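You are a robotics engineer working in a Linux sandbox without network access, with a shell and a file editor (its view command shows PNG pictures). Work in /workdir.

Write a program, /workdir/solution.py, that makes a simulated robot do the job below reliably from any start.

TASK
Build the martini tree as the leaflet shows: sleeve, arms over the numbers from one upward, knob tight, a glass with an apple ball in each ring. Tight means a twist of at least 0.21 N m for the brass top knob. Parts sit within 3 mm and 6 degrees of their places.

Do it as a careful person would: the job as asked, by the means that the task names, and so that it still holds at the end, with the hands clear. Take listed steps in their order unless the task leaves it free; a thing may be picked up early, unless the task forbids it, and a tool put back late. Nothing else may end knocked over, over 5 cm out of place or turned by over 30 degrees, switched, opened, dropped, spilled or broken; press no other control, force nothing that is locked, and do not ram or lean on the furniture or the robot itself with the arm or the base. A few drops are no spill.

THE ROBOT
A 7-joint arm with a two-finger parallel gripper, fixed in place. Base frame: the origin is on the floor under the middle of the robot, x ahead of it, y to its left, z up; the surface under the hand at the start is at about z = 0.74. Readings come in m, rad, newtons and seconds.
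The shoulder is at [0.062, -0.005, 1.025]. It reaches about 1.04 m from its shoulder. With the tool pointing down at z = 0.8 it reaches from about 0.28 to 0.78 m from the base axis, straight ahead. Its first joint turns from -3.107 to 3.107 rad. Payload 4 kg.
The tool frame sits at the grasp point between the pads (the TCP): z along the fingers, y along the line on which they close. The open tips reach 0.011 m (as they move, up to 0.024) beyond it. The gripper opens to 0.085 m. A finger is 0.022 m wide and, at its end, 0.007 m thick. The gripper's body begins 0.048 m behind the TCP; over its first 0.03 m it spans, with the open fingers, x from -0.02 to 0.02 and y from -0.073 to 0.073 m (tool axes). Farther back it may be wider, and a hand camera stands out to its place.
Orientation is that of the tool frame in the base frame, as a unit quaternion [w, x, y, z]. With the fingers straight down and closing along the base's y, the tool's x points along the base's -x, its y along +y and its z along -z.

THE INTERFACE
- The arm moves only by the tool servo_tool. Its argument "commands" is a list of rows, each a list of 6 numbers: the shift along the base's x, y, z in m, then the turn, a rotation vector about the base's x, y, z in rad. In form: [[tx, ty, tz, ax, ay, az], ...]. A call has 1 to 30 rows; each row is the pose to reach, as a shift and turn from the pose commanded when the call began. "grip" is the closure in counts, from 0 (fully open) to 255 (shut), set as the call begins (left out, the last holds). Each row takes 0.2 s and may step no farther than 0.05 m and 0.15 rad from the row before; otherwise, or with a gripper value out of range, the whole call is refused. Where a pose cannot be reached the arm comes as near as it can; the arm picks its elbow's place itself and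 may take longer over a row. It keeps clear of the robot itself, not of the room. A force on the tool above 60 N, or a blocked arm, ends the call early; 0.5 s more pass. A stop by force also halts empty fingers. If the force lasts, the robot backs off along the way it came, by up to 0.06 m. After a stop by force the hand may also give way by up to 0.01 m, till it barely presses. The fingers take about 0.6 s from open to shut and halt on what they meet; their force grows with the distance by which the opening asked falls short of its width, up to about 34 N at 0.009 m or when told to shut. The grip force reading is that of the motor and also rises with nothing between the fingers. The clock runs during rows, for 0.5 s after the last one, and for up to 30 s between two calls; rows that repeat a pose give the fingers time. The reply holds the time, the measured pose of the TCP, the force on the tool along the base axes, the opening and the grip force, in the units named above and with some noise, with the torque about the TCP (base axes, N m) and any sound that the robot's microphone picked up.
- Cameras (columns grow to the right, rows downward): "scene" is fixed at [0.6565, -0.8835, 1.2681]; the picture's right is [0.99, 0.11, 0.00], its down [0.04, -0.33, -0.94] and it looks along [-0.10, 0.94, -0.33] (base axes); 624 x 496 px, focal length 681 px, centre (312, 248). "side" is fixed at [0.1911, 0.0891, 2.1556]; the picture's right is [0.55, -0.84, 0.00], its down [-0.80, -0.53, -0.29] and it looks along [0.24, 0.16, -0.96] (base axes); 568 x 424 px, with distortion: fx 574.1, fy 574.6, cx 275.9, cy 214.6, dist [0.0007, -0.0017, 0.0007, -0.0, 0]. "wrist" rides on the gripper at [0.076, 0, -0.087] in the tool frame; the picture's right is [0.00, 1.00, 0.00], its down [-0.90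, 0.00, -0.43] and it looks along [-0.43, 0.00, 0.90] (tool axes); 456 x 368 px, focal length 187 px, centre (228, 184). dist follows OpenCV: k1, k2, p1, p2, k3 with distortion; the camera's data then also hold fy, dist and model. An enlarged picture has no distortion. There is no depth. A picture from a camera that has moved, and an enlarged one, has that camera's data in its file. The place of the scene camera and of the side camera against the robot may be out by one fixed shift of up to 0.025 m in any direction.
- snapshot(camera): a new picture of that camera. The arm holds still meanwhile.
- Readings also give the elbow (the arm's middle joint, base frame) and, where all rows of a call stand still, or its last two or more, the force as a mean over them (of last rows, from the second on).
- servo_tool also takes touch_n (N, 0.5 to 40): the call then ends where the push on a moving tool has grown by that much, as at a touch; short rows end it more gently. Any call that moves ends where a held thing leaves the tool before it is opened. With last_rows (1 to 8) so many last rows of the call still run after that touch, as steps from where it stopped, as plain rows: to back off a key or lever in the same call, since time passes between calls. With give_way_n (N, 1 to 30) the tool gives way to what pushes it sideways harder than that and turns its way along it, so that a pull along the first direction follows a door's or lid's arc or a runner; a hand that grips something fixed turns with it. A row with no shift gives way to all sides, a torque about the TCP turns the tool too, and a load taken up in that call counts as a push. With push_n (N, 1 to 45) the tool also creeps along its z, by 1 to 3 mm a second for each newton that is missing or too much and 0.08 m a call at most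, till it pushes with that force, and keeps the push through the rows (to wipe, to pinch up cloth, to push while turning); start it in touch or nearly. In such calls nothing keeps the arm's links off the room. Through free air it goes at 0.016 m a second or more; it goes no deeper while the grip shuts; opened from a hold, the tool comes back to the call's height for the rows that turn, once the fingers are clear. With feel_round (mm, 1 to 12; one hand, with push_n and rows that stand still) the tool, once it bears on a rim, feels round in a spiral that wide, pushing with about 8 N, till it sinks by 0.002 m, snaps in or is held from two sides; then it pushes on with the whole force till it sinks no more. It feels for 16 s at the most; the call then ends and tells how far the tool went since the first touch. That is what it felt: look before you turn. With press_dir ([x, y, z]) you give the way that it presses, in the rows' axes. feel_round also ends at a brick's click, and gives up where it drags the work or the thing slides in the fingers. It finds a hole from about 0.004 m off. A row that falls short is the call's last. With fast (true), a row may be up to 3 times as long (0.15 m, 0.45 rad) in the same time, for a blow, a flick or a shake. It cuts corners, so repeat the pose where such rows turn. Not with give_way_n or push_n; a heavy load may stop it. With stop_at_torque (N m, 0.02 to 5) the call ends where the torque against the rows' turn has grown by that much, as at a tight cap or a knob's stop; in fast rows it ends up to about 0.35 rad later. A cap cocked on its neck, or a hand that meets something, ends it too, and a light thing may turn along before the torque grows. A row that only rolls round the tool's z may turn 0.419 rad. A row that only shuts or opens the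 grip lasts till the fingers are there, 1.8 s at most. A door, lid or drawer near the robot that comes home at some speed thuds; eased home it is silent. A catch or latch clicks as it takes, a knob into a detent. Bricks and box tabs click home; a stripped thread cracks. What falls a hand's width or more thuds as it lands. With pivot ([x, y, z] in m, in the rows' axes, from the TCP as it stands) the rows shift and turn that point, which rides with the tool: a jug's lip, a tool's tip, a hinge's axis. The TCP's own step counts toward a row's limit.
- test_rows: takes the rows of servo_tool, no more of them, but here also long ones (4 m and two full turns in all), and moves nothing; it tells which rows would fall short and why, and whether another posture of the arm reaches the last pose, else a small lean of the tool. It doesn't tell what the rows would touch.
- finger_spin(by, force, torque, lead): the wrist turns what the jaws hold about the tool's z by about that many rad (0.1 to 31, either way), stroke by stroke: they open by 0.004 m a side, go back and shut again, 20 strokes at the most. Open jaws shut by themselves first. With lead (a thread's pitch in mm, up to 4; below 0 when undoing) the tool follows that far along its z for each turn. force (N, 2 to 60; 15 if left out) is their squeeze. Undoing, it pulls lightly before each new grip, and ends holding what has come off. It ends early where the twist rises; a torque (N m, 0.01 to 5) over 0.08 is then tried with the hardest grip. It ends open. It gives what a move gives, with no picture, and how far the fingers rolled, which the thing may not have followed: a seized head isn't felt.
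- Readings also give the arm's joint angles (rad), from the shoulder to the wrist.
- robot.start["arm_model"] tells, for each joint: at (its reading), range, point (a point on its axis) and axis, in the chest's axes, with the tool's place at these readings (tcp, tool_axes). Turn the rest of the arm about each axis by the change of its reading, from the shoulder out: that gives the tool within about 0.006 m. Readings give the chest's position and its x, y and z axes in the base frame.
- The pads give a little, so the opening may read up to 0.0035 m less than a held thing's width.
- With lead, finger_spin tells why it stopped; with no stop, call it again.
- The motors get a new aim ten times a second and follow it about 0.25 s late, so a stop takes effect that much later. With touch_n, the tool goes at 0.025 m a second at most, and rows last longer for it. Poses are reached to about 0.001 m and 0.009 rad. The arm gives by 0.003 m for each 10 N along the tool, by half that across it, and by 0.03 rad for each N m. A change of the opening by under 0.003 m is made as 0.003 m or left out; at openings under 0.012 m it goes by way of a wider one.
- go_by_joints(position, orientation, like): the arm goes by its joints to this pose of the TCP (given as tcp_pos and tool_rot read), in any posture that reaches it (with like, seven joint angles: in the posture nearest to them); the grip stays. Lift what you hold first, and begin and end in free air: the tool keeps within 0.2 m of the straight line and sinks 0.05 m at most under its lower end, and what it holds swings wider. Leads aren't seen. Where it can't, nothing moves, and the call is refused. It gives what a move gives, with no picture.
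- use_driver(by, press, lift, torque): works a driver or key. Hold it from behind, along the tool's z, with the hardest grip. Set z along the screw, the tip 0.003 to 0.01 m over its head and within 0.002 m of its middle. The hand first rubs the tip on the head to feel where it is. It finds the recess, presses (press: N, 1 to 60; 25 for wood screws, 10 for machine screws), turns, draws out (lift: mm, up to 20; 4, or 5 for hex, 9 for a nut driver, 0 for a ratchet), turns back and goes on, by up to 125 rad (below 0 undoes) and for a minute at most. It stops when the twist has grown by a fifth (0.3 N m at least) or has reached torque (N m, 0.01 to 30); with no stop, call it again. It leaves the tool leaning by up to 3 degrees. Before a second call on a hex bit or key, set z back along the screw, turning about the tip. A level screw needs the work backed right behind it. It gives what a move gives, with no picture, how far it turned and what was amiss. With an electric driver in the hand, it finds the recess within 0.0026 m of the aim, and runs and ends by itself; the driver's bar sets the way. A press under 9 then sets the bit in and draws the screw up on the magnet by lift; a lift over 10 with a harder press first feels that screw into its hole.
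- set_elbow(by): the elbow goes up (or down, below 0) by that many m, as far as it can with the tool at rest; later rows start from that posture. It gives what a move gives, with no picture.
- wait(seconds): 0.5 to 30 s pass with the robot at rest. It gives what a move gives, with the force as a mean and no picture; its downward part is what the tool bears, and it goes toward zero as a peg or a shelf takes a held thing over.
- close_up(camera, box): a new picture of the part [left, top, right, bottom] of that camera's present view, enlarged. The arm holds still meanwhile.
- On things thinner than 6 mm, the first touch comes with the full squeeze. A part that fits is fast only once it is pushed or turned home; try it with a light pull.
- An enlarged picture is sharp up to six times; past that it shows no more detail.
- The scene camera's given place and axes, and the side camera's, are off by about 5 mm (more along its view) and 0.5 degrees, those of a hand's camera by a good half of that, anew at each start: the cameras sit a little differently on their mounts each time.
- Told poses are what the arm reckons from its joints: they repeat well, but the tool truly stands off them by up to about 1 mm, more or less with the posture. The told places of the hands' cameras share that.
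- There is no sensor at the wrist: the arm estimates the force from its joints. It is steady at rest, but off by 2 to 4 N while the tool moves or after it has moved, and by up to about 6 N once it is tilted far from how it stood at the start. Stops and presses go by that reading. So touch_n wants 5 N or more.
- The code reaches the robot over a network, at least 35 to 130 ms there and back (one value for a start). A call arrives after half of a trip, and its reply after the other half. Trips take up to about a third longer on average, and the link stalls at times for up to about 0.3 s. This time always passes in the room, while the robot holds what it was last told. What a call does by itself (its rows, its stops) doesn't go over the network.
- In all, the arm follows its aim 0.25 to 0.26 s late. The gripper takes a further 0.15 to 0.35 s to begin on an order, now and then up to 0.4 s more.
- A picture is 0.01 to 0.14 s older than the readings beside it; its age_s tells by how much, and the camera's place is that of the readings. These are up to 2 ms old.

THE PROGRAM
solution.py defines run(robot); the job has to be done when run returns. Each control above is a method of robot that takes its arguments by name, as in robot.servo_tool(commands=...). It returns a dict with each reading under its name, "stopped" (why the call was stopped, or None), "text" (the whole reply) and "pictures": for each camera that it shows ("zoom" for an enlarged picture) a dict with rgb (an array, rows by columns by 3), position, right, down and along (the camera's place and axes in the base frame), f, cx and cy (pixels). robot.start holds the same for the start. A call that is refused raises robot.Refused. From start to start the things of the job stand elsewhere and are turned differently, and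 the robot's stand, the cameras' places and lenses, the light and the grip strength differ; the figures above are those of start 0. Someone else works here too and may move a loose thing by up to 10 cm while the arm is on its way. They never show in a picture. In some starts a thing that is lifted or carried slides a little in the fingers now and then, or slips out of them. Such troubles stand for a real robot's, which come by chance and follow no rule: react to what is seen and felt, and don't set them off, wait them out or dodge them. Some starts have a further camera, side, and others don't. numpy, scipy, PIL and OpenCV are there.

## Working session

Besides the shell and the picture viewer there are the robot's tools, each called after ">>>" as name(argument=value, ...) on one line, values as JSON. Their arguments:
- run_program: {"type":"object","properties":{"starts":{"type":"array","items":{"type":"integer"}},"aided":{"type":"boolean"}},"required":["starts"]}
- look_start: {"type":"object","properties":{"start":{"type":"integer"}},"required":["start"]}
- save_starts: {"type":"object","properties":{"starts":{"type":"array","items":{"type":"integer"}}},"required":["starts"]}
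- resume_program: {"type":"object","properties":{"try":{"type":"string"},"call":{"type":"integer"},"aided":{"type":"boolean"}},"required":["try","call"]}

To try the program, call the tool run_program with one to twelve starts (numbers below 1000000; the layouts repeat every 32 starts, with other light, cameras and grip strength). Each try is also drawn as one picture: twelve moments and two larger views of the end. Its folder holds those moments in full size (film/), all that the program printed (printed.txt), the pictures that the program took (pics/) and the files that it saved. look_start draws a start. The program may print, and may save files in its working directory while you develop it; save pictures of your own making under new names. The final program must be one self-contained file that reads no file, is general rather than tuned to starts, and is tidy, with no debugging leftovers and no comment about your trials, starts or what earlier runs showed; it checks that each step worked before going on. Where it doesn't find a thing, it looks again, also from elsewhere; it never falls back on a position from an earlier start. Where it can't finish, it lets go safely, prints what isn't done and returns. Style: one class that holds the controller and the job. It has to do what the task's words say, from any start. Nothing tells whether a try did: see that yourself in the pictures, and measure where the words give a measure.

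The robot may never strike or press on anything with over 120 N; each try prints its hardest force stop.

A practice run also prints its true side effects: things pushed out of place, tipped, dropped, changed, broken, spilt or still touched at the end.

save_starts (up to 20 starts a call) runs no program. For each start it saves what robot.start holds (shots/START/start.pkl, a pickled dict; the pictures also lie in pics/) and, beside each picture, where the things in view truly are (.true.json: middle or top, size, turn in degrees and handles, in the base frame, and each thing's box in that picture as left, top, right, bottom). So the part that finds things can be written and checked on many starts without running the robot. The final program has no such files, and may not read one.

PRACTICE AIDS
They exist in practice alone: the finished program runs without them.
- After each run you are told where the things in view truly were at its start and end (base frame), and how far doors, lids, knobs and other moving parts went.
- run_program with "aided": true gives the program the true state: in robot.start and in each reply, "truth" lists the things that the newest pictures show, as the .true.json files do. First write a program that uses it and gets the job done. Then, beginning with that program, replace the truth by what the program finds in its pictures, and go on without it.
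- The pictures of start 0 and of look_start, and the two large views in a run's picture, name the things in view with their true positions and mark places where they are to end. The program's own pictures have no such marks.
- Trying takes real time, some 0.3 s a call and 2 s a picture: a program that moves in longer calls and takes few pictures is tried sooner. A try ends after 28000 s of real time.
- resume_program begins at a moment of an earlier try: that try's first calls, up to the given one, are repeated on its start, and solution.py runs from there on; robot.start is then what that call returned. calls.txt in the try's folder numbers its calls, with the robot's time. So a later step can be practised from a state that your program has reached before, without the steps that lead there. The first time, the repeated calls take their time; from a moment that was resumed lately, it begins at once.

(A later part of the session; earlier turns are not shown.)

```bash
cd /workdir; cat dev/p3_grip.py dev/p4_move.py
```

```text
# ------------------------------------------------------------------------------------------- grips

# Where a part may be held: height on its axis, width there, depth behind the fingertips, and cost.
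HOLDS = {"sleeve": [(0.052, 0.028, 0.009, 0), (0.052, 0.028, 0.0045, 0.3), (0.035, 0.028, 0.0045, 0.8)],
         "arm": [(0.0235, 0.028, 0.009, 0)],
         "knob": [(0.022, 0.030, 0.009, 0), (0.022, 0.030, 0.004, 0.3), (0.006, 0.024, 0.004, 1.5)],
         "glass": [(RIM, 0.056, 0.008, 0)],
         "ball": [(0, 0.022, 0.0035, 0)]}
# The cost of leaning the tool from that axis by so many degrees; above zero the camera comes towards the axis.
LEANS = {"sleeve": {-72: 2.5, -48: 1.5, -36: 1.5, 0: 2.5, 36: 1, 48: 0, 60: 0.2, 72: 1, 84: 2.5},
         "arm": {-60: 2.5, -36: 1.5, -24: 1.5, 0: 0.6, 36: 0, 48: 0.1, 60: 0.6, 72: 2.5},
         "knob": {-72: 2, -48: 1, 0: 0, 48: 0.5, 72: 2},
         "glass": {-60: 2.5, 0: 0, 24: 0.2, 48: 0.6, 60: 1.2, 84: 2.5},
         "ball": {-48: 2.4, 0: 0, 48: 2}}
SQUEEZE = {"sleeve": OPEN, "arm": OPEN, "knob": OPEN, "glass": 0.004, "ball": 0.002}  # asked for, under the width
SLACK = {"sleeve": 0.011, "arm": 0.011, "knob": 0.011, "glass": 0.012, "ball": 0.008}  # to come to a part or leave it
AROUND = turn("z", np.arange(24) * 15 * DEG)
END_FOR_END = pose(SLEEVE * UP) @ turn("x", np.pi)


def holds(thing, leans):
    """The tool poses in a thing's frame at which it can be gripped from above, with widths and costs."""
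    tools, widths, costs = [], [], []
    for frame in (np.eye(4), END_FOR_END) if thing.kind == "sleeve" else (np.eye(4),):
        upward = (thing.pose @ frame)[2]
        around = frame @ turn("z", np.arctan2(upward[1], upward[0])) @ AROUND
        for (height, width, depth, cost), lean in product(HOLDS[thing.kind], leans):
            tools.extend(around @ pose(height * UP) @ turn("y", lean * DEG) @ POINT_DOWN @ pose((depth - fingertip(width)) * UP))
            widths += [width] * len(around)
            costs += [cost + np.interp(lean, *zip(*LEANS[thing.kind].items()))] * len(around)
    sideways, downward = (thing.pose @ tools)[:, 2, 1:3].T
    usable = (abs(sideways) < 0.6) & (downward < -0.3)
    return np.array(tools)[usable], np.array(widths)[usable], (costs + 4 * abs(sideways))[usable]


def in_hand(kind, grip):
    """The pose of a part in the tool frame; a ball has no turn of its own and takes that of the hand."""
    return pose(grip[:3, 3], POINT_DOWN[:3, :3]) if kind == "ball" else grip


def lifted(frames, height):
    return pose(height * UP) @ frames


def drawn_off(tools, distance):
    """Tool poses moved upward as steeply as they can without going towards either finger."""
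    closing = tools[..., :3, 1]
    return pose(distance * unit(UP - closing * closing[..., 2:])) @ tools


def between(path, step=0.016):
    """Poses at short steps along a path that does not turn."""
    return np.concatenate([np.linspace(start, end, 2 + int(norm(end - start) / step)) for start, end in zip(path, path[1:])])


class MartiniTreeBuilder:
    """The controller and the job."""

    def __init__(self, robot):
        self.robot = robot
        self.tool_error = np.eye(4)  # where the fingers are in the told tool frame
        self.lag = np.zeros(6)       # how far the tool stands off the pose that was commanded
        self.read(robot.start)
        self.lens = robot.start["pictures"]["wrist"]
        self.eye_in_hand = inv(self.tool) @ self.told_camera(self.lens)  # the hand camera in the tool frame
        self.mount_error = np.eye(4)  # its true pose in its told frame
        self.base = None
        self.numbers = None  # angles of the numbers one to five in the base's frame
        self.disc = None     # the base in the scene camera's picture; None while its place is in doubt
        self.loose = []      # the parts that lie about
        self.mounted = []    # the parts on the tree, each with its seat in the base's frame
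        self.held = None     # the part in the hand, with its grip: its pose in the tool frame
        self.boards, self.table, self.grey, self.bare = [], None, None, None
        self.fixtures = np.zeros((0, 3))
        self.random = np.random.default_rng(0)

    # ------------------------------------------------------------------------------------- moving

    def read(self, reply):
        """Takes over the readings of a reply and tells why the call was stopped, if it was."""
        self.reply = reply
        self.tool = pose(reply["tcp_pos"], Rotation.from_quat(np.roll(reply["tool_rot"], -1)).as_matrix()) @ self.tool_error
        self.joints = np.array(reply["joint angles"])
        self.opening = reply["gripper_width"]
        return reply["stopped"]

    def slide(self, target, step=0.02, **options):
        """Moves the tool straight to a pose and tells why it was stopped, if it was."""
        change = difference(self.tool, target) - self.lag
        count = int(np.clip(np.ceil(max(norm(change[:3]) / step, norm(change[3:]) / 0.08)), 1, 29))
        shares = np.r_[np.arange(1, count + 1) / count, 1]
        stopped = self.read(self.robot.servo_tool(commands=np.outer(shares, change).tolist(), **options))
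        miss = difference(self.tool, target)
        self.lag = 0.7 * miss * (not stopped and norm(miss[:3]) < 0.002 and norm(miss[3:]) < 0.02)
        return stopped

    def move(self, target, **options):
        """Moves the tool straight to a pose where nothing should be in its way."""
        if self.slide(target, **options):
            raise Mishap(self.reply["stopped"])

    def set_opening(self, width):
        counts = int(np.clip(round((0.0851 - width) / 0.000333), 0, 255))
        self.read(self.robot.servo_tool(commands=[[0.0] * 6], grip=counts))

    def tree(self):
        """The base and all that is on it."""
        for thing in self.mounted:
            thing.pose = self.base.pose @ thing.seat
        return [self.base] + self.mounted if self.base else []

    def obstacles(self, things=None, points=None):
        """A search tree over these things, or all that stand about, and these points, or the room's."""
        things = self.tree() + self.loose if things is None else things
        return search_tree(b"".join(thing.pose.tobytes() for thing in things), tuple(thing.kind for thing in things),
                           np.asarray(self.fixtures if points is None else points).tobytes())

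    def round_the_rod(self):
        """A search tree over the space in which the rod may stand if someone has just moved the base."""
        points = np.vstack([grid((0, 0), 0.1, 0.025, height) for height in np.linspace(0, ROD_TOP, 8)]).reshape(-1, 3)
        return self.obstacles([], carry(self.base.pose, points[norm(points[:, :2], axis=1) < 0.1]))

    def ground(self, points):
        """Height of the table or the board under points."""
        heights = np.full(len(points), TABLE)
        for board in self.boards:
            heights[(abs(carry(inv(board.pose), points)[:, :2]) < board.half).all(1)] = TABLE + BOARD
        return heights

    def headroom(self, tools, opening):
        """How far the hand keeps above the table, and above the boards with their rings and pegs."""
        points = (hand_corners(opening) @ np.swapaxes(np.array(tools)[:, :3], 1, 2)).reshape(-1, 3)
        if self.table is None or self.disc is None:
            return points[:, 2].min() - TABLE - 0.3  # anything may stand anywhere
        return (points[:, 2] - TABLE - 1.3 * (self.ground(points) - TABLE)).min()

    @staticmethod
    def clearance(tools, opening, obstacles, enough=0.03):
        """The least distance from the hand to the obstacles."""
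        corners = hand_corners(opening)[:, :3]
        low, high, least = corners.min(0) - enough, corners.max(0) + enough, enough
        for tool in tools:
            points = carry(inv(tool), obstacles.data[obstacles.query_ball_point(carry(tool, -0.16 * UP), 0.25)])
            points = points[((points > low) & (points < high)).all(1)]
            least = min(least, hand_distance(points, opening).min(initial=enough))
            if least <= 0:
                break
        return least

    def arm_is_clear(self, joints, obstacles):
        """Whether the forearm keeps away from the surroundings."""
        elbow, wrist, _ = forward(joints)
        points = np.linspace(elbow, wrist, 6).reshape(-1, 3)
        return (points[:, 2].min() > TABLE + 0.075
                and obstacles.query(points, distance_upper_bound=0.08)[0].min() > 0.075)

    def travel(self, tool, joints):
        """Takes the arm to a tool pose and posture by joint moves that keep clear of everything."""
        obstacles = self.obstacles()
        for attempt in range(3):
            route = next(islice(self.free_routes(self.joints, joints, obstacles), attempt, None), None)
            if route is None:
                break
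            try:
                for q, target in zip(route[1:], list(forward(route)[2][1:-1]) + [tool @ inv(self.tool_error)]):
                    if q is route[-1]:
                        self.watch_base()
                    orientation = np.roll(Rotation.from_matrix(target[:3, :3]).as_quat(), 1)
                    if self.read(self.robot.go_by_joints(position=target[:3, 3].tolist(),
                                                         orientation=orientation.tolist(), like=q.tolist())):
                        raise Mishap(self.reply["stopped"])
                self.read(self.robot.wait(seconds=0.5))
                self.lag = np.zeros(6)
                return
            except self.robot.Refused:
                continue
        raise NoWay("found no free route")

    def free_routes(self, start, goal, obstacles):
        """Those routes on which the arm, the hand and its load touch nothing."""
        def room(tool):
            least = min(self.clearance([tool], self.opening, obstacles), 0.6 * self.headroom([tool], self.opening))
            if self.held:
                load = carry(tool @ self.held.grip, cloud(self.held.kind)[::3])
                least = min(least, obstacles.query(load, distance_upper_bound=0.03)[0].min(),
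                            0.6 * (load[:, 2] - self.ground(load)).min())
            return least

        ends = forward([start, goal])[2]
        margins = [min(room(end) * 0.8, room(end) - 0.002) for end in ends]
        from_mast = min(0.062, mast_distance([start, goal]).min() - 0.005)

        def free(first, second, growth, most, berth):
            q = np.linspace(first, second, 3 + int((abs(second - first) @ [8, 8, 6, 6, 4, 4, 2]) * 4))
            tools = forward(q)[2]
            places = tools[:, :3, 3]
            off_line = norm(places - np.linspace(places[0], places[-1], len(q)), axis=1).max()
            if off_line > 0.17 or places[:, 2].min() < min(places[[0, -1], 2]) - 0.04:
                return False
            passing = norm(places[:, None, :2] - ends[:, :2, 3], axis=2).min(1) > 0.04
            if berth and self.base and self.clearance(tools[passing], self.opening, self.round_the_rod()) < 0.02:
                return False
            needed = np.min([margin + growth * norm(places - end[:3, 3], axis=1)
                             for margin, end in zip(margins, ends)], 0).clip(None, most)
            return (mast_distance(q).min() > from_mast and self.arm_is_clear(q, obstacles)
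                    and all(room(tools[i]) >= needed[i] for i in np.argsort(places[:, 2])))

        for strictness, tries in (((0.2, 0.028, True), 0), ((0.2, 0.028, False), 0), ((0.05, 0.016, False), 20),
                                  ((0.02, 0.008, False), 60)):
            for route in self.routes(start, goal, tries):
                if all(free(*leg, *strictness) for leg in zip(route, route[1:])):
                    yield route

    def routes(self, start, goal, tries):
        """Lists of postures from start to goal, the simple and low ones first, and at last some random tries."""
        def raised(q, height):
            wrist = forward(q)[1] + height * UP - SHOULDER_AT
            wrist *= min(1, 0.71 / norm(wrist))
            tool = shifted(forward(q)[2], wrist + SHOULDER_AT - forward(q)[1])
            options = inverse(tool).clip(0.1 - JOINT_LIMITS, JOINT_LIMITS - 0.1)
            return options[abs(options - q).sum(1).argmin()]

        yield [start, goal]
        for height in (0.0, 0.06, 0.12, 0.2, 0.3):
            yield [start, raised((start + goal) / 2, height), goal]
            if height:
                first, last = raised(start, height), raised(goal, height)
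                yield [start, first, goal]
                yield [start, last, goal]
                yield [start, first, last, goal]
                yield [start, first, raised((first + last) / 2, 0.03), last, goal]
        for _ in range(tries):
            first, last = (raised(q, self.random.uniform(0.03, 0.3)) for q in (start, goal))
            between = np.linspace(first, last, 4)[1:3] + self.random.normal(0, 0.2, (2, 7))
            yield [start, first, *(raised(q, 0.05) for q in between), last, goal]
```

```bash
cd /workdir; cat dev/p5_look.py dev/p6_plan.py
```

```text
    # ------------------------------------------------------------------------------------ looking

    @staticmethod
    def told_camera(picture):
        axes = np.column_stack([picture["right"], picture["down"], picture["along"]])
        return pose(picture["position"], Rotation.from_matrix(axes).as_matrix())

    def make_view(self, picture):
        image = picture["rgb"].astype(np.float32)
        told = self.told_camera(picture)
        edges, noise = edge_field(image)
        return Record(image=image, edges=edges, noise=noise, planes=None, told=told, camera=told @ self.mount_error,
                      focal=picture["f"], centre=np.array([picture["cx"], picture["cy"]]) - 0.5,
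                      tool=self.tool, opening=self.opening)

    def enlarge(self, box):
        return self.robot.close_up(camera="wrist", box=[int(round(edge)) for edge in box])["pictures"]["zoom"]

    def close_up(self, points, border=0.01):
        """An enlarged view that holds these points and a border round them."""
        size = np.array(self.lens["rgb"].shape[1::-1])
        eye = Record(camera=self.tool @ self.eye_in_hand, focal=self.lens["f"], centre=size / 2)
        pixels = project(eye, points).clip(0, size)
        border = border * eye.focal / norm(points - eye.camera[:3, 3], axis=1).min()
        extent = size * np.clip(((np.ptp(pixels, axis=0) + 2 * border) / size).max(), 1 / 6, 1)
        corner = ((pixels.min(0) + pixels.max(0) - extent) / 2).clip(0, size - extent)
        return self.make_view(self.enlarge(np.r_[corner, corner + extent]))

    def panorama(self, zoom=3):
        """One large view, put together from enlarged pictures of all that the fingers leave free."""
        height, width = self.lens["rgb"].shape[:2]
        rows = int(np.ceil(0.6 * zoom))
        image = np.zeros((rows * height - zoom, zoom * width, 3), np.float32)
        whole = {"f": zoom * self.lens["f"], "cx": zoom * self.lens["cx"], "cy": zoom * self.lens["cy"]}
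        for column, row in product(range(zoom), range(rows)):
            tile = self.enlarge(np.array([column, row, column + 1, row + 1]) * [width, height, width, height] / zoom)
            scale = whole["f"] / tile["f"]
            warp = np.array([[scale, 0, whole["cx"] - 0.5 - scale * (tile["cx"] - 0.5)],
                             [0, scale, whole["cy"] - 0.5 - scale * (tile["cy"] - 0.5)]])
            part = cv2.warpAffine(tile["rgb"], warp, image.shape[1::-1], flags=cv2.INTER_CUBIC,
                                  borderMode=cv2.BORDER_REPLICATE).astype(np.float32)
            top, left = row * height, column * width
            if column or row:  # each picture has its own exposure
                seam = np.s_[top:top + height, left - 1] if column else np.s_[top - 1, :width]
                part *= np.median((image[seam] + 1) / (part[seam] + 1))
            image[top:top + height, left:left + width] = part[top:top + height, left:left + width]
        return self.make_view({**tile, **whole, "rgb": image})

    def go_to_see(self, point, offset, across=None):
        """Aims the camera at a point from about this offset, its rows running along `across` if given."""
        inward = unit((SHOULDER_AT - point) * (1, 1, 0))
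        tools, costs = [], []
        pulls = (-0.45, -0.3, -0.15, 0, 0.15, 0.3, 0.5, 0.75, 1)
        for pull, scale, roll in product(pulls, (0.85, 1, 1.2, 1.5), np.arange(12) * 30 * DEG):
            eye = point + scale * norm(offset) * unit(unit(offset) + pull * inward)
            ray = unit(point - eye)
            right = unit(np.cross(np.cross(ray, heading(roll)), ray))
            camera = pose(eye, np.column_stack([right, np.cross(ray, right), ray])) @ turn("x", -18 * DEG)
            tools.append(camera @ inv(self.eye_in_hand))
            costs.append(4 * abs(pull) + 4 * abs(scale - 1) + (0 if across is None else 3 - 3 * (right @ across) ** 2))
        joints, effort = postures(np.array(tools)[:, None], self.joints)
        obstacles = self.obstacles()
        usable = (i for i in np.argsort(effort + costs) if np.isfinite(effort[i])
                  and self.clearance([tools[i]], self.opening, obstacles) > 0.025
                  and self.headroom([tools[i]], self.opening) > 0.03
                  and self.arm_is_clear(joints[i], obstacles))
        for i in islice(usable, 6):
            with suppress(NoWay):
                self.travel(tools[i], joints[i, 0])
                return
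        raise NoWay("found no place to look from")

    def measure(self, thing, views, shift=0.002, tilt=0.03, yaw=0.05, reach=0.004):
        """Fits a thing to views, near where it is thought to be; tells whether it is there."""
        others = [other for other in self.tree() + self.loose if other is not thing]
        if self.held and self.held is not thing:
            others.append(Record(kind=self.held.kind, pose=self.tool @ self.held.grip))
        shift = np.broadcast_to(shift, 3)
        frame, _ = fit(thing.kind, thing.pose, views, [*shift, 0.001, 0.001, yaw], np.geomspace(reach, 0.001, 4), others)
        frame, thing.score = fit(thing.kind, frame, views, [*shift, tilt, tilt, yaw], (0.0012, 0.001, 0.001), others)
        if thing.score > 0.8 * SURE[thing.kind]:
            thing.pose, thing.seat = frame, inv(self.base.pose) @ frame
        return thing.score > 0.8 * SURE[thing.kind]

    def find_base(self):
        """Looks for the base from high up."""
        self.disc = None
        self.slide(lifted(self.tool, max(0, TABLE + 0.38 - self.tool[2, 3])))
        for azimuth in (22, -20, 55, 0, -55, 40):
            with suppress(Mishap):
                outward = heading(azimuth * DEG)
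                self.go_to_see(0.56 * outward + TABLE * UP, 0.52 * UP - 0.04 * outward, np.cross(UP, outward))
                overview = self.panorama(2)
                self.study_base(dark_disc(overview))
                self.boards = self.boards or find_boards([overview], self.base.pose)
                self.watch_base(anew=True)
                return
        raise Mishap("did not find the base")

    def study_base(self, frame):
        """Measures the base from three sides and reads its numbers."""
        views = []
        for angle in (-100, 0, 100):
            side = carry(turn("z", angle * DEG), unit(frame[:3, 3] * (-1, -1, 0)))
            self.go_to_see(frame[:3, 3] + 0.05 * UP, 0.12 * side + 0.4 * UP, np.cross(UP, side))
            views.append(self.close_up(carry(frame, cloud("base"))))
        frame, _, score = calibrate(frame, views)
        numbers, likeness = read_numbers(frame, views)
        self.log(f"BASE score {score:.2f} numbers {likeness:.2f} {numbers / DEG}")  # DEBUG
        if min(score / SURE["base"], likeness / 0.6) < (0.6 if self.mounted else 1):
            raise Mishap("that is not the base")
        self.base, self.numbers = Record(kind="base", pose=frame @ turn("z", numbers[0])), numbers - numbers[0]

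    def watch_base(self, anew=False):
        """Makes sure, by the scene camera, that the base does not stand somewhere else by now."""
        if not (anew or self.disc):
            return
        picture = self.robot.snapshot(camera="scene")["pictures"]["scene"]
        light = cv2.GaussianBlur(picture["rgb"].mean(2, dtype=np.float32), (0, 0), 1.5)
        if anew:
            eye = Record(camera=self.told_camera(picture), focal=picture["f"], centre=(picture["cx"], picture["cy"]))
            rim = project(eye, carry(self.base.pose, circle(0.075, DISC / 2)[:, :3]))
            size = np.ptp(rim, axis=0).astype(int)
            darkest = cv2.minMaxLoc(cv2.getRectSubPix(cv2.blur(light, size), (51, 51), rim.mean(0)))[2]
            centre = rim.mean(0) + darkest - 25
            self.disc = Record(centre=centre, size=size + 16, patch=cv2.getRectSubPix(light, size + 16, centre))
        window = cv2.getRectSubPix(light, self.disc.size + (160, 100), self.disc.centre)
        likeness = cv2.matchTemplate(window, self.disc.patch, cv2.TM_CCOEFF_NORMED)
        self.log(f"WATCH here {likeness[49:52, 78:83].max():.2f} best {likeness.max():.2f} {np.array(cv2.minMaxLoc(likeness)[3]) - (80, 50)}")  # DEBUG
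        if likeness.max() > max(0.6, likeness[49:52, 78:83].max() + 0.08):
            raise Mishap("the base has been moved")

    def survey(self):
        """Looks over the table from several places and takes stock of the parts that lie about."""
        centre = self.base.pose[:3, 3]
        outward = unit(centre * (1, 1, 0))
        if self.boards:
            ends = [centre] + [board.pose[:3, 3] for board in self.boards]
            along = unit(ends[-1] - ends[-2])
        else:
            along = np.cross(UP, outward)
        along *= np.sign(along @ (self.tool[:3, 3] - centre) + 1e-6)
        outward = unit(outward - along * (along @ outward))
        views = []
        for aside, out, back in ((0.33, 0.01, 0.2), (0, 0, 0.2), (-0.33, 0.01, 0.2),
                                 (-0.38, 0.05, 0.03), (-0.15, 0.04, 0.03), (0.15, 0.04, 0.03), (0.38, 0.05, 0.03)):
            with suppress(NoWay):
                aside, out = self.random.normal((aside, out), 0.015)
                self.go_to_see(centre + aside * along + out * outward, 0.46 * UP - back * outward, along)
                views.append(self.panorama())
        if len(views) < 3:
            raise Mishap("saw too little of the table")
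        if self.table is None:
            self.get_bearings(views)
        self.take_stock(views)

    def get_bearings(self, views):
        """Finds the true places of the camera and of the fingers on the hand, and the fixed things in the room."""
        self.base.pose, self.mount_error, _ = calibrate(self.base.pose, views)
        fingers = [self.close_up(carry(self.tool, pad[:, :3]), 0.009) for pad in np.split(pad_edges(self.opening), 2)]
        self.tool_error = pose(finger_offset(fingers))
        self.read(self.reply)
        self.eye_in_hand = inv(self.tool) @ fingers[0].camera
        self.log(f'CALIBRATED {difference(np.eye(4), self.mount_error) * 1000} fingers {self.tool_error[:3, 3] * 1000} base {self.base.pose[:3, 3] * 1000}')  # DEBUG
        self.grey, self.boards = table_grey(views, self.base.pose), find_boards(views, self.base.pose)
        self.table = find_table(views, self.base.pose, self.boards)
        self.fixtures = np.vstack(find_leaflets(views, self.random) + [fence(self.table)])
        self.bare = bare_table(views, self.base.pose, self.table, self.grey)

    def take_stock(self, views):
        spots = grid(self.base.pose[:3, 3], 0.62, 0.0027).reshape(-1, 3)
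        spots = spots[within(self.table, spots, -0.02) & (norm(spots[:, :2], axis=1) < 1.0)]
        spots = spots[cKDTree(self.fixtures[:, :2]).query(spots[:, :2], distance_upper_bound=0.007)[0] > 0.007]
        spots = spots[busy(views, spots + 0.02 * UP)]
        spots[:, 2] = self.ground(spots)
        self.loose = []
        for ways, kind in product((USUAL, UNUSUAL), KIT):
            known = self.tree() + self.loose
            missing = KIT[kind] - sum(thing.kind == kind for thing in known + [self.held] if thing)
            if missing and kind in ways:
                self.loose += search(kind, missing, views, spots, known, self.grey, ways)

    # ----------------------------------------------------------------------------------- planning

    def part_on_tree(self, kind, number):
        return next(thing for thing in self.mounted if thing.kind == kind and thing.number == number)

    def seats(self, kind, number):
        """The poses in the base's frame, all equally good, in which a part may be let go on the tree."""
        if kind == "sleeve":
            return np.array([pose(DISC * UP) @ turn("z", angle) @ end for angle in self.numbers for end in (np.eye(4), END_FOR_END)])
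        if kind == "arm":
            return pose((DISC + SLEEVE + number * HUB) * UP) @ turn("z", self.numbers[[number]])
        if kind == "knob":
            return pose(ROD_TOP * UP) @ AROUND
        if kind == "glass":
            return pose(carry(self.part_on_tree("arm", number).seat, (RING_AT, 0, RING_TOP)) - GLASS_WAIST * UP) @ AROUND
        mouth = carry(self.part_on_tree("glass", number).seat, RIM * UP)
        return np.array([pose(mouth + (0.004 + abs(lean) * 0.00015) * UP) @ around @ turn("y", lean * DEG)
                         for lean in (0, 15, 30, -15, -30) for around in AROUND])

    def goal(self, kind, number):
        """A part's seats on the tree, how far it is lowered into them, and how far the tool may lean there."""
        rise = {"sleeve": ROD_TOP - DISC + 0.02, "arm": ROD_TOP - DISC - SLEEVE - number * HUB + 0.02,
                "knob": 0.03, "glass": GLASS_WAIST + 0.025, "ball": 0.04}[kind]
        return Record(seats=self.seats(kind, number), rise=rise, aside=0.08 * (kind in ("sleeve", "arm", "knob")),
                      lean=0.1 if kind == "knob" else 1.25, then=None, on_tree=True)

    def parking(self, kind, then):
        """Seats on the bare table where a part can be set down for a new grip; they lead on to a goal, if given."""
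        reach = norm((cloud(kind) - MIDDLE[kind]), axis=1).max() + 0.015
        spots = self.bare[self.bare[:, 3] > reach, :3]
        room = self.obstacles().query(spots + 0.02 * UP, distance_upper_bound=0.2)[0].clip(0, reach + 0.08)
        merit = room - 0.4 * abs(norm(spots[:, :2], axis=1) - 0.52) + self.random.normal(0, 0.003, len(spots))
        merit[room < reach] = -np.inf
        seats = []
        for _ in range(3):
            if np.isfinite(merit.max(initial=-np.inf)):
                spot = spots[merit.argmax()]
                merit[norm(spots - spot, axis=1) < 0.12] = -np.inf
                seats.extend(inv(self.base.pose) @ pose(spot) @ resting_poses(kind, PARKED))
        seats = np.reshape(seats, (-1, 1, 4, 4)) @ (AROUND[:1] if kind == "arm" else AROUND)
        return Record(seats=seats.reshape(-1, 4, 4), rise=0.06, aside=0, lean=1.25, then=then, on_tree=False, verdicts={})

    def leads_on(self, kind, seat, goal):
        """Whether a part that is parked in this seat can be taken from there to where it belongs."""
        key = tuple(seat[:3, 0 if kind == "arm" else 2].round(2)), tuple(carry(seat, MIDDLE[kind]).round(2))
        if key not in goal.verdicts:
            parked = Record(kind=kind, pose=self.base.pose @ seat)
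            goal.verdicts[key] = self.plan_pick(parked, goal.then, enough=1) is not None
        return goal.verdicts[key]

    def tightness(self, kind, width, path, joints, near, far):
        """The cost of a path for how close the hand comes to the things far, that it has no business with."""
        tools, opening = between(path), width + SLACK[kind]
        if self.headroom(tools, width) < 0.0025 or not self.arm_is_clear(joints, far):
            return np.inf
        tools = tools[np.argsort(tools[:, 2, 3])]
        room = self.clearance(tools, opening, far, 0.02)
        if room < 0.003 or self.clearance(tools, opening, near, 0.004) < 0.0025:
            return np.inf
        return 4 * (1 - room / 0.02) ** 2

    def plan_placing(self, thing, grip, width, goal, joints, limit=np.inf):
        """The cheapest way to take a part, held in this grip, to one of a goal's seats and to let go; or None."""
        tools = self.base.pose @ goal.seats @ inv(grip)
        usable = (abs(tools[:, 2, 1]) < 0.25) & (tools[:, 2, 2] < -np.cos(goal.lean))
        indices, seats, tools = np.flatnonzero(usable), goal.seats[usable], tools[usable]
        if not len(tools):
            return None
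        lookout = pose(goal.rise * UP - goal.aside * unit(tools[:, :3, 0] * (1, 1, 0))) @ tools
        paths = np.stack([lookout, lifted(tools, goal.rise), lifted(tools, goal.rise / 2), tools, tools @ pose(-0.07 * UP)], 1)
        joints, costs = postures(paths, joints)
        costs += 3 * (1 - abs(seats[:, 2, 2])) ** 0.5 + 5 * abs(tools[:, 2, 1])
        others = [other for other in self.loose if other is not thing]
        near = self.obstacles(self.tree(), [])
        far = self.obstacles(others if goal.on_tree else others + self.tree())
        best = None
        for i in np.argsort(costs):
            if costs[i] >= limit:
                break
            load = lifted(self.base.pose @ seats[i], np.array([0, 0.02, 0.05])[:, None])[:, :3]
            load = (np.c_[cloud(thing.kind), np.ones(len(cloud(thing.kind)))] @ np.swapaxes(load, 1, 2)).reshape(-1, 3)
            if far.query(load, distance_upper_bound=0.004)[0].min() < 0.002:
                continue
            cost = costs[i] + self.tightness(thing.kind, width, paths[i], joints[i], near, far)
            if cost < limit and (goal.then is None or self.leads_on(thing.kind, seats[i], goal)):
                best = Record(cost=cost, index=indices[i], seat=seats[i], path=paths[i], joints=joints[i], goal=goal)
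                limit = cost - 0.3
        return best

    def plan_pick(self, thing, goal, limit=np.inf, enough=5):
        """The cheapest grip on a part with which it can be taken to a goal; or None."""
        tools, widths, costs = holds(thing, np.arange(-168, 181, 12) if goal.lean > 0.2 else [0])
        if not len(tools):
            return None
        paths = np.stack([drawn_off(thing.pose @ tools, height) for height in (0.08, 0.04, 0)], 1)
        joints, effort = postures(paths, self.joints)
        costs += effort
        near = self.obstacles([thing], [])
        far = self.obstacles([other for other in self.tree() + self.loose if other is not thing])
        best = None
        for i in np.argsort(costs):
            if costs[i] + 0.6 >= limit or not enough:
                break
            cost = costs[i] + self.tightness(thing.kind, widths[i], paths[i], joints[i], near, far)
            if cost + 0.6 < limit:
                grip = in_hand(thing.kind, inv(tools[i]))
                placing = self.plan_placing(thing, grip, widths[i], goal, joints[i, 0], limit - cost)
                if placing:
                    best = Record(cost=cost + placing.cost, thing=thing, width=widths[i], path=paths[i], joints=joints[i],
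                                  placing=placing)
                    limit, enough = best.cost, enough - 1
        return best

    def goals(self, kind, number):
        """Where a part is to go; failing that, where it can be set down to be gripped anew."""
        goal = self.goal(kind, number)
        yield goal
        yield self.parking(kind, goal)
        yield self.parking(kind, None)

    def choose(self, kind, number):
        """The best plan to pick up one of the loose parts of a kind."""
        for goal in self.goals(kind, number):
            best = None
            for thing in self.loose:
                if thing.kind == kind:
                    best = self.plan_pick(thing, goal, best.cost if best else np.inf) or best
            if best:
                return best
        raise Mishap(f"found no {kind} that can be gripped")
```

```bash
cd /workdir; cat dev/p7_job.py dev/dbg.py dev/make.py dev/ed.py dev/see.py
```

```text
    # ----------------------------------------------------------------------------------- handling

    def pick(self, plan):
        """Takes up a loose part, looking at it on the way down, and sees how it lies in the hand."""
        thing, target = plan.thing, plan.path[-1]
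        self.travel(plan.path[0], plan.joints[0])
        self.set_opening(plan.width + SLACK[thing.kind])
        self.check_around(thing)
        for height in (0.025, 0):
            self.watch_base()
            before = thing.pose
            if not self.measure(thing, [self.close_up(surface(thing))], (0.002, 0.002, 0.001), 0.02):
                raise Mishap(f"the {thing.kind} is not where it was")
            pinch = carry(inv(before) @ target, fingertip(plan.width) * UP)[2] * UP
            target = shifted(target, carry(thing.pose, pinch) - carry(before, pinch),
                             np.cross(before[:3, 2], thing.pose[:3, 2]), carry(before, pinch))
            if self.slide(drawn_off(target, height), touch_n=8):
                raise Mishap(f"the hand met something on its way to the {thing.kind}")
        self.set_opening(plan.width - SQUEEZE[thing.kind])
        thing.grip, thing.width = in_hand(thing.kind, inv(self.tool) @ thing.pose), plan.width
        self.loose = [other for other in self.loose if other is not thing]
        self.held = thing
        if abs(self.opening + 0.0015 - plan.width) > 0.004:
            self.let_go(drawn_off(self.tool, 0.06))
            raise Mishap(f"the fingers did not close on the {thing.kind}")
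        if self.slide(drawn_off(self.tool, 0.08), step=0.012):
            raise Mishap(f"lifting the {thing.kind} was stopped")
        self.look_at_hand(turns=6 if thing.kind == "sleeve" else 1)

    def check_around(self, thing):
        """Makes sure that what stood round a part is still in its place."""
        near = [other for other in self.loose if other is not thing and norm(middle(other) - middle(thing)) < 0.12]
        view = self.close_up(np.vstack([surface(other) for other in near + [thing]]))
        for other in near:
            if in_sight(view, surface(other)[::8]).mean() > 0.9:
                self.measure(Record(**vars(other)), [view])

    def look_at_hand(self, view=None, turns=1):
        """Measures how the held part lies in the hand."""
        thing = self.held
        view = view or self.close_up(carry(self.tool @ thing.grip, cloud(thing.kind)), 0.006)
        tries = []
        for angle in np.arange(turns) * 72 * DEG / turns:
            thing.pose = self.tool @ thing.grip @ turn("z", angle)
            if self.measure(thing, [view], 0.002, 0.03, 0.08):
                tries.append((thing.score, thing.pose))
        if not tries:
            raise Mishap(f"the {thing.kind} is not in the hand as it was")
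        thing.score, thing.pose = max(tries, key=lambda tried: tried[0])
        thing.grip = in_hand(thing.kind, inv(self.tool) @ thing.pose)

    def look_at_base(self, *views):
        if not self.measure(self.base, views, (0.002, 0.002, 0.0007), 0.002, 0.02):
            raise Mishap("the base is not where it was")

    def let_go(self, retreat):
        thing, self.held = self.held, None
        thing.pose = self.tool @ thing.grip
        self.set_opening(thing.width + SLACK[thing.kind])
        self.slide(retreat, step=0.012)
        return thing

    def over(self, seat, height):
        """The tool pose that has the held part at a height over its seat."""
        return lifted(self.base.pose @ seat, height) @ inv(self.held.grip)

    def height_over(self, seat):
        return (self.tool @ self.held.grip - self.base.pose @ seat)[2, 3]

    def lower(self, seat, height, force=6):
        """Lowers the held part to a height over its seat; tells how far over the seat it has come to stand."""
        self.slide(self.over(seat, height), step=0.01, touch_n=force)
        return self.height_over(seat)

    def come_over_rod(self, plan):
        """Measures the rod's top from aside, then brings the held part over it."""
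        self.look_at_base(self.close_up(surface(self.base)), self.close_up(carry(self.base.pose, corners(0.012, SHOULDER))))
        self.move(self.over(plan.seat, plan.goal.rise))
        self.look_at_hand()

    def stack(self, plan, number):
        """Guides the held sleeve or arm down the rod."""
        seat = plan.seat
        entry = SHOULDER - carry(seat, cloud(self.held.kind))[:, 2].min()
        self.come_over_rod(plan)
        for attempt in range(8):
            aim = pose(min(attempt, 1) * 0.001 * heading(2.4 * attempt)) @ seat
            self.slide(self.over(aim, entry + 0.004), touch_n=6)
            self.look_at_hand()
            self.slide(self.over(aim, entry - 0.015), step=0.003, touch_n=6)
            if self.height_over(seat) < entry - 0.01:
                break
        else:
            raise Stop("stuck at the shoulder")
        if self.lower(seat, -0.001, 10) > 0.002:
            raise Stop("stuck on the rod")
        self.let_go(self.tool @ pose(-0.07 * UP))
        return seat

    def screw_on(self, plan, number):
        """Sets the knob on the stud and turns it tight."""
        self.come_over_rod(plan)
        self.move(self.over(plan.seat, 0.004))
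        self.look_at_hand()
        self.checkpoint("over stud")  # DEBUG
        self.lower(plan.seat, -0.008)
        for _ in range(6):
            self.read(self.robot.finger_spin(by=31, lead=PITCH_MM, torque=0.3))
            self.log(f"height {self.height_over(plan.seat) * 1000:.1f}")  # DEBUG
            if self.reply["stopped"]:
                break
        self.let_go(self.tool @ pose(-0.07 * UP))
        return lifted(plan.seat, DISC + SLEEVE + KIT["arm"] * HUB - ROD_TOP)

    def hang(self, plan, number):
        """Lowers the held glass, foot first, through an arm's ring."""
        arm = self.part_on_tree("arm", number)
        for height in (GLASS_WAIST + 0.005, GLASS_WAIST - RING_TOP - 0.01):
            view = self.close_up(np.vstack([surface(arm), surface(self.held)]), 0.004)
            if not self.measure(arm, [view], (0.002, 0.002, 0.0005), 0.005):
                raise Mishap("the ring is not where it was")
            self.look_at_hand(view)
            seat = self.seats("glass", number)[plan.index]
            if self.lower(seat, height, 5) > height + 0.002:
                raise Stop("the glass did not pass the ring")
        self.look_at_hand()
        if self.lower(seat, 0, 5) > 0.002:
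            raise Stop("the glass did not sink into the ring")
        self.let_go(self.tool @ pose(-0.07 * UP))
        return seat

    def fill(self, plan, number):
        """Lets the held ball into a glass."""
        glass = self.part_on_tree("glass", number)
        if not self.measure(glass, [self.close_up(surface(glass))], (0.002, 0.002, 0.001)):
            raise Mishap("the glass is not where it was")
        self.lower(self.seats("ball", number)[plan.index], 0, 5)
        self.let_go(self.tool @ pose(-0.07 * UP))
        return pose(carry(glass.seat, BALL_SEAT * UP))

    def mount(self, kind, number):
        while True:
            if not self.held:
                self.pick(self.choose(kind, number))
            held = self.held
            plans = (self.plan_placing(held, held.grip, held.width, goal, self.joints) for goal in self.goals(kind, number))
            plan = next(filter(None, plans), None)
            if plan is None:
                raise Mishap(f"found no place for the {kind}")
            self.travel(plan.path[0], plan.joints[0])
            self.look_at_hand()
            if plan.goal.on_tree:
                handle = {"sleeve": self.stack, "arm": self.stack, "knob": self.screw_on, "glass": self.hang, "ball": self.fill}
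                held.seat, held.number = handle[kind](plan, number), number
                self.mounted.append(held)
                self.tree()
                self.measure(held, [self.close_up(surface(held))], 0.001)
                return
            self.lower(plan.seat, -0.001)
            self.let_go(self.tool @ pose(-0.07 * UP))
            self.loose.append(held)
            self.measure(held, [self.close_up(surface(held))], 0.003, 0.05, 0.2, 0.006)

    def steps(self):
        yield "the base", self.find_base
        yield "the survey", self.survey
        for kind in ("sleeve", "arm", "knob", "glass", "ball"):
            for number in range(KIT[kind]):
                yield f"{kind} {number + 1}", partial(self.mount, kind, number)

    def recover(self):
        self.find_base()
        if not self.held:
            self.survey()

    def build(self):
        for name, step in self.steps():
            for attempt in range(3):
                try:
                    if attempt:
                        self.recover()
                    step()
                    break
                except Mishap as mishap:
                    self.log(f"MISHAP {mishap}")  # DEBUG
                    print(f"{name}: {mishap}")
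                    if CONFIG.get("strict"): return  # DEBUG
            else:
                return


class Stop(Exception):  # DEBUG
    pass  # DEBUG


def run(robot):
    MartiniTreeBuilder(robot).build()


# ======================================================================================== DEBUG ONLY
import os, pickle, time, traceback, json
np.set_printoptions(precision=1, suppress=True, linewidth=200)


class Proxy:
    def __init__(self, robot, count):
        self._r, self.n, self.start, self.Refused, self.log = robot, count, robot.start, robot.Refused, None

    def __getattr__(self, name):
        def call(**k):
            self.n += 1
            try:
                r = getattr(self._r, name)(**k)
            except self.Refused as e:
                self.log(f'  {name} REFUSED {str(e)[:200]}'); raise
            if name not in ('close_up', 'snapshot', 'wait'):
                extra = {a: b for a, b in k.items() if a not in ('commands', 'position', 'orientation', 'like')}
                last = np.array(k['commands'][-1]) * 1000 if 'commands' in k else ''
                self.log(f"  {name} {last} {extra} -> p{np.array(r['tcp_pos']) * 1000} F{np.array(r['ft_force'])} T{np.array(r['torque']) * 100} w{r['gripper_width'] * 1000:.1f}/{r['grip_force']:.0f}"
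                         + (f" STOP {r['stopped']}" if r['stopped'] else ''))
                told = [l for l in r['text'].splitlines() if l.strip() and l.split(':')[0].strip() not in
                        ('clock', 'tcp_pos', 'tool_rot', 'ft_force', 'torque', 'gripper_width', 'grip_force', 'joint angles', 'elbow', 'chest position', 'chest axes', 'mean force', "joints allow a turn about the tool's z of")]
                if told: self.log('     TEXT ' + ' | '.join(told)[:500])
            return r
        return call


class Debug(MartiniTreeBuilder):
    SKIP = ('robot', 'file', 't0')

    def __init__(self, robot, resume=None):
        self.file, self.t0, self.shots, self.done = open('log.txt', 'w'), time.time(), 0, 0
        proxy = Proxy(robot, 0); proxy.log = self.log
        if resume:
            state = pickle.load(open(resume, 'rb')); proxy.n = state.pop('calls'); vars(self).update(state)
            self.robot = proxy; self.read(robot.start); self.lag = np.zeros(6)
        else:
            super().__init__(proxy)

    def log(self, text):
        self.file.write(f"{self.robot.n:4d} {self.reply['clock']:6.1f} {text}\n"); self.file.flush()

    def checkpoint(self, name=''):
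        state = {k: v for k, v in vars(self).items() if k not in self.SKIP}; state['calls'] = self.robot.n
        state['lens'] = {**self.lens, 'rgb': np.zeros((368, 456, 0))}; state['reply'] = {k: v for k, v in self.reply.items() if k != 'pictures'}
        pickle.dump(state, open(f'ck{self.robot.n}.pkl', 'wb')); self.log(f'CHECKPOINT ck{self.robot.n} {name} real {time.time() - self.t0:.0f} cpu {time.process_time():.0f}')

    def dump(self, view, name, **more):
        d = {k: v for k, v in vars(view).items() if k not in ('edges', 'planes')}
        d['image'] = cv2.imencode('.jpg', view.image.clip(0, 255).astype(np.uint8), [cv2.IMWRITE_JPEG_QUALITY, 97, cv2.IMWRITE_JPEG_SAMPLING_FACTOR, cv2.IMWRITE_JPEG_SAMPLING_FACTOR_444])[1]
        pickle.dump({**d, **more}, open(name + '.pkl', 'wb'))

    def measure(self, thing, views, *a, **k):
        before = thing.pose.copy()
        ok = super().measure(thing, views, *a, **k)
        self.shots += 1
        d = difference(before, thing.pose)
        self.log(f"SEE {self.shots} {thing.kind}{'(held)' if thing is self.held else ''} {thing.score:.2f} {'' if ok else 'NOT THERE'} d{(carry(thing.pose, MIDDLE[thing.kind] if thing.kind != 'arm' else (0, 0, 0)) - carry(before, MIDDLE[thing.kind] if thing.kind != 'arm' else (0, 0, 0))) * 1000} r{d[3:] / DEG} at{thing.pose[:3, 3] * 1000} tilt {np.degrees(np.arccos(min(1, thing.pose[2, 2]))):.1f}")
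        others = [(o.kind, o.pose if o is not self.held else self.tool @ o.grip) for o in self.tree() + self.loose + [self.held] if o and o is not thing]
        self.dump(views[-1], f'see{self.shots:03d}', kind=thing.kind, before=before, after=thing.pose, score=thing.score, others=others, args=(a, k))
        return ok

    def take_stock(self, views):
        for i, v in enumerate(views): self.dump(v, f'surv{self.robot.n}_{i}')
        super().take_stock(views)
        self.log('STOCK ' + ' '.join(f'{t.kind[0]}{t.score:.2f}{(middle(t) * 1000).round()}<{np.degrees(np.arccos(min(1, t.pose[2, 2]))):.0f}' for t in self.loose))

    def pick(self, plan):
        g = inv(plan.path[-1]) @ plan.thing.pose
        self.log(f"PICK {plan.thing.kind} at {middle(plan.thing) * 1000} cost {plan.cost:.1f} lean {np.degrees(np.arctan2(g[0, 2], -g[2, 2])):.0f} {'' if plan.placing.goal.on_tree else 'to park'}")
        super().pick(plan); self.checkpoint('picked')

    def steps(self):
        for i, (name, step) in enumerate(super().steps()):
            if i >= self.done:
                self.log(f'STEP {name}')
                yield name, step
                self.done = i + 1; self.checkpoint(name)
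                if name == CONFIG.get('until'): return


def run(robot):
    builder = Debug(robot, CONFIG.get('resume'))
    try:
        exec(CONFIG.get('code', 'builder.build()'), globals() | {'builder': builder, 'b': builder})
    except Exception:
        builder.log(traceback.format_exc()); print(traceback.format_exc()[-300:])
    print(f'real {time.time() - builder.t0:.0f} cpu {time.process_time():.0f} calls {builder.robot.n}')
#!/usr/bin/env python3
# make.py final | make.py [until=NAME] [resume=runs/X/ckN.pkl] [code=FILE]
import sys,glob,os
src=''.join(open(f).read() for f in sorted(glob.glob('/workdir/dev/p[0-9]_*.py')))
if sys.argv[1:]==['final']: src=''.join(l for l in src.splitlines(True) if not l.rstrip().endswith('# DEBUG'))
else:
    cfg=dict(a.split('=',1) for a in sys.argv[1:])
    if 'resume' in cfg: cfg['resume']=os.path.abspath(os.path.join('/workdir',cfg['resume']))
    if 'code' in cfg: cfg['code']=open(cfg['code']).read()
    src+=open('/workdir/dev/dbg.py').read()+f'\nCONFIG = {cfg!r}\n'
compile(src,'solution.py','exec'); open('/workdir/solution.py','w').write(src)
def sub(f,a,b):
    s=open(f).read(); assert s.count(a)==1,(f,a,s.count(a)); open(f,'w').write(s.replace(a,b))
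def cut(f,a,b,new):
    s=open(f).read(); assert s.count(a)==1,(f,a,s.count(a)); i=s.index(a); j=s.index(b,i+1) if b else len(s); open(f,'w').write(s[:i]+new+s[j:])
#!/usr/bin/env python3
# see.py RUN n n n ... : montage of measure overlays (red: fitted)
exec(open('/workdir/dev/lib.py').read())
import pickle
def seen(run,n):
    d=pickle.load(open(glob.glob(f'/workdir/runs/{run}*/'+(f'see{int(n):03d}' if str(n).isdigit() else n)+'.pkl')[0],'rb')); d['image']=cv2.imdecode(d['image'],1).astype(np.float32); v=Record(**d); v.edges,v.noise=edge_field(v.image); v.planes=None
    v.others=[Record(kind=k,pose=p) for k,p in getattr(v,'others',[])]; return v
def overlay(v,frame=None,scale=1.0,kind=None,label=''):
    im=cv2.resize(bgr(v),None,fx=scale,fy=scale,interpolation=cv2.INTER_CUBIC); frame=v.after if frame is None else frame
    e=visible_outline(v,kind or v.kind,frame,v.others)
    for u in project(v,carry(frame,e[:,:3])): cv2.circle(im,(int(((u[0]+.5)*scale-.5)*8),int(((u[1]+.5)*scale-.5)*8)),8,(0,0,255),-1,cv2.LINE_AA,3)
    cv2.putText(im,label,(4,16),0,0.5,(255,0,0),1); return im
if __name__=='__main__':
    run=sys.argv[1]; ns=[]
    for a in sys.argv[2:]: ns+=list(range(int(a.split('-')[0]),int(a.split('-')[-1])+1))
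    cols=4 if len(ns)>6 else 3 if len(ns)>2 else 2; sc={4:1.0,3:1.35,2:2.0}[cols]
    mont([overlay(v,scale=sc,label=f'{n} {v.kind} {v.score:.2f}') for n in ns for v in [seen(run,n)]],cols)
```

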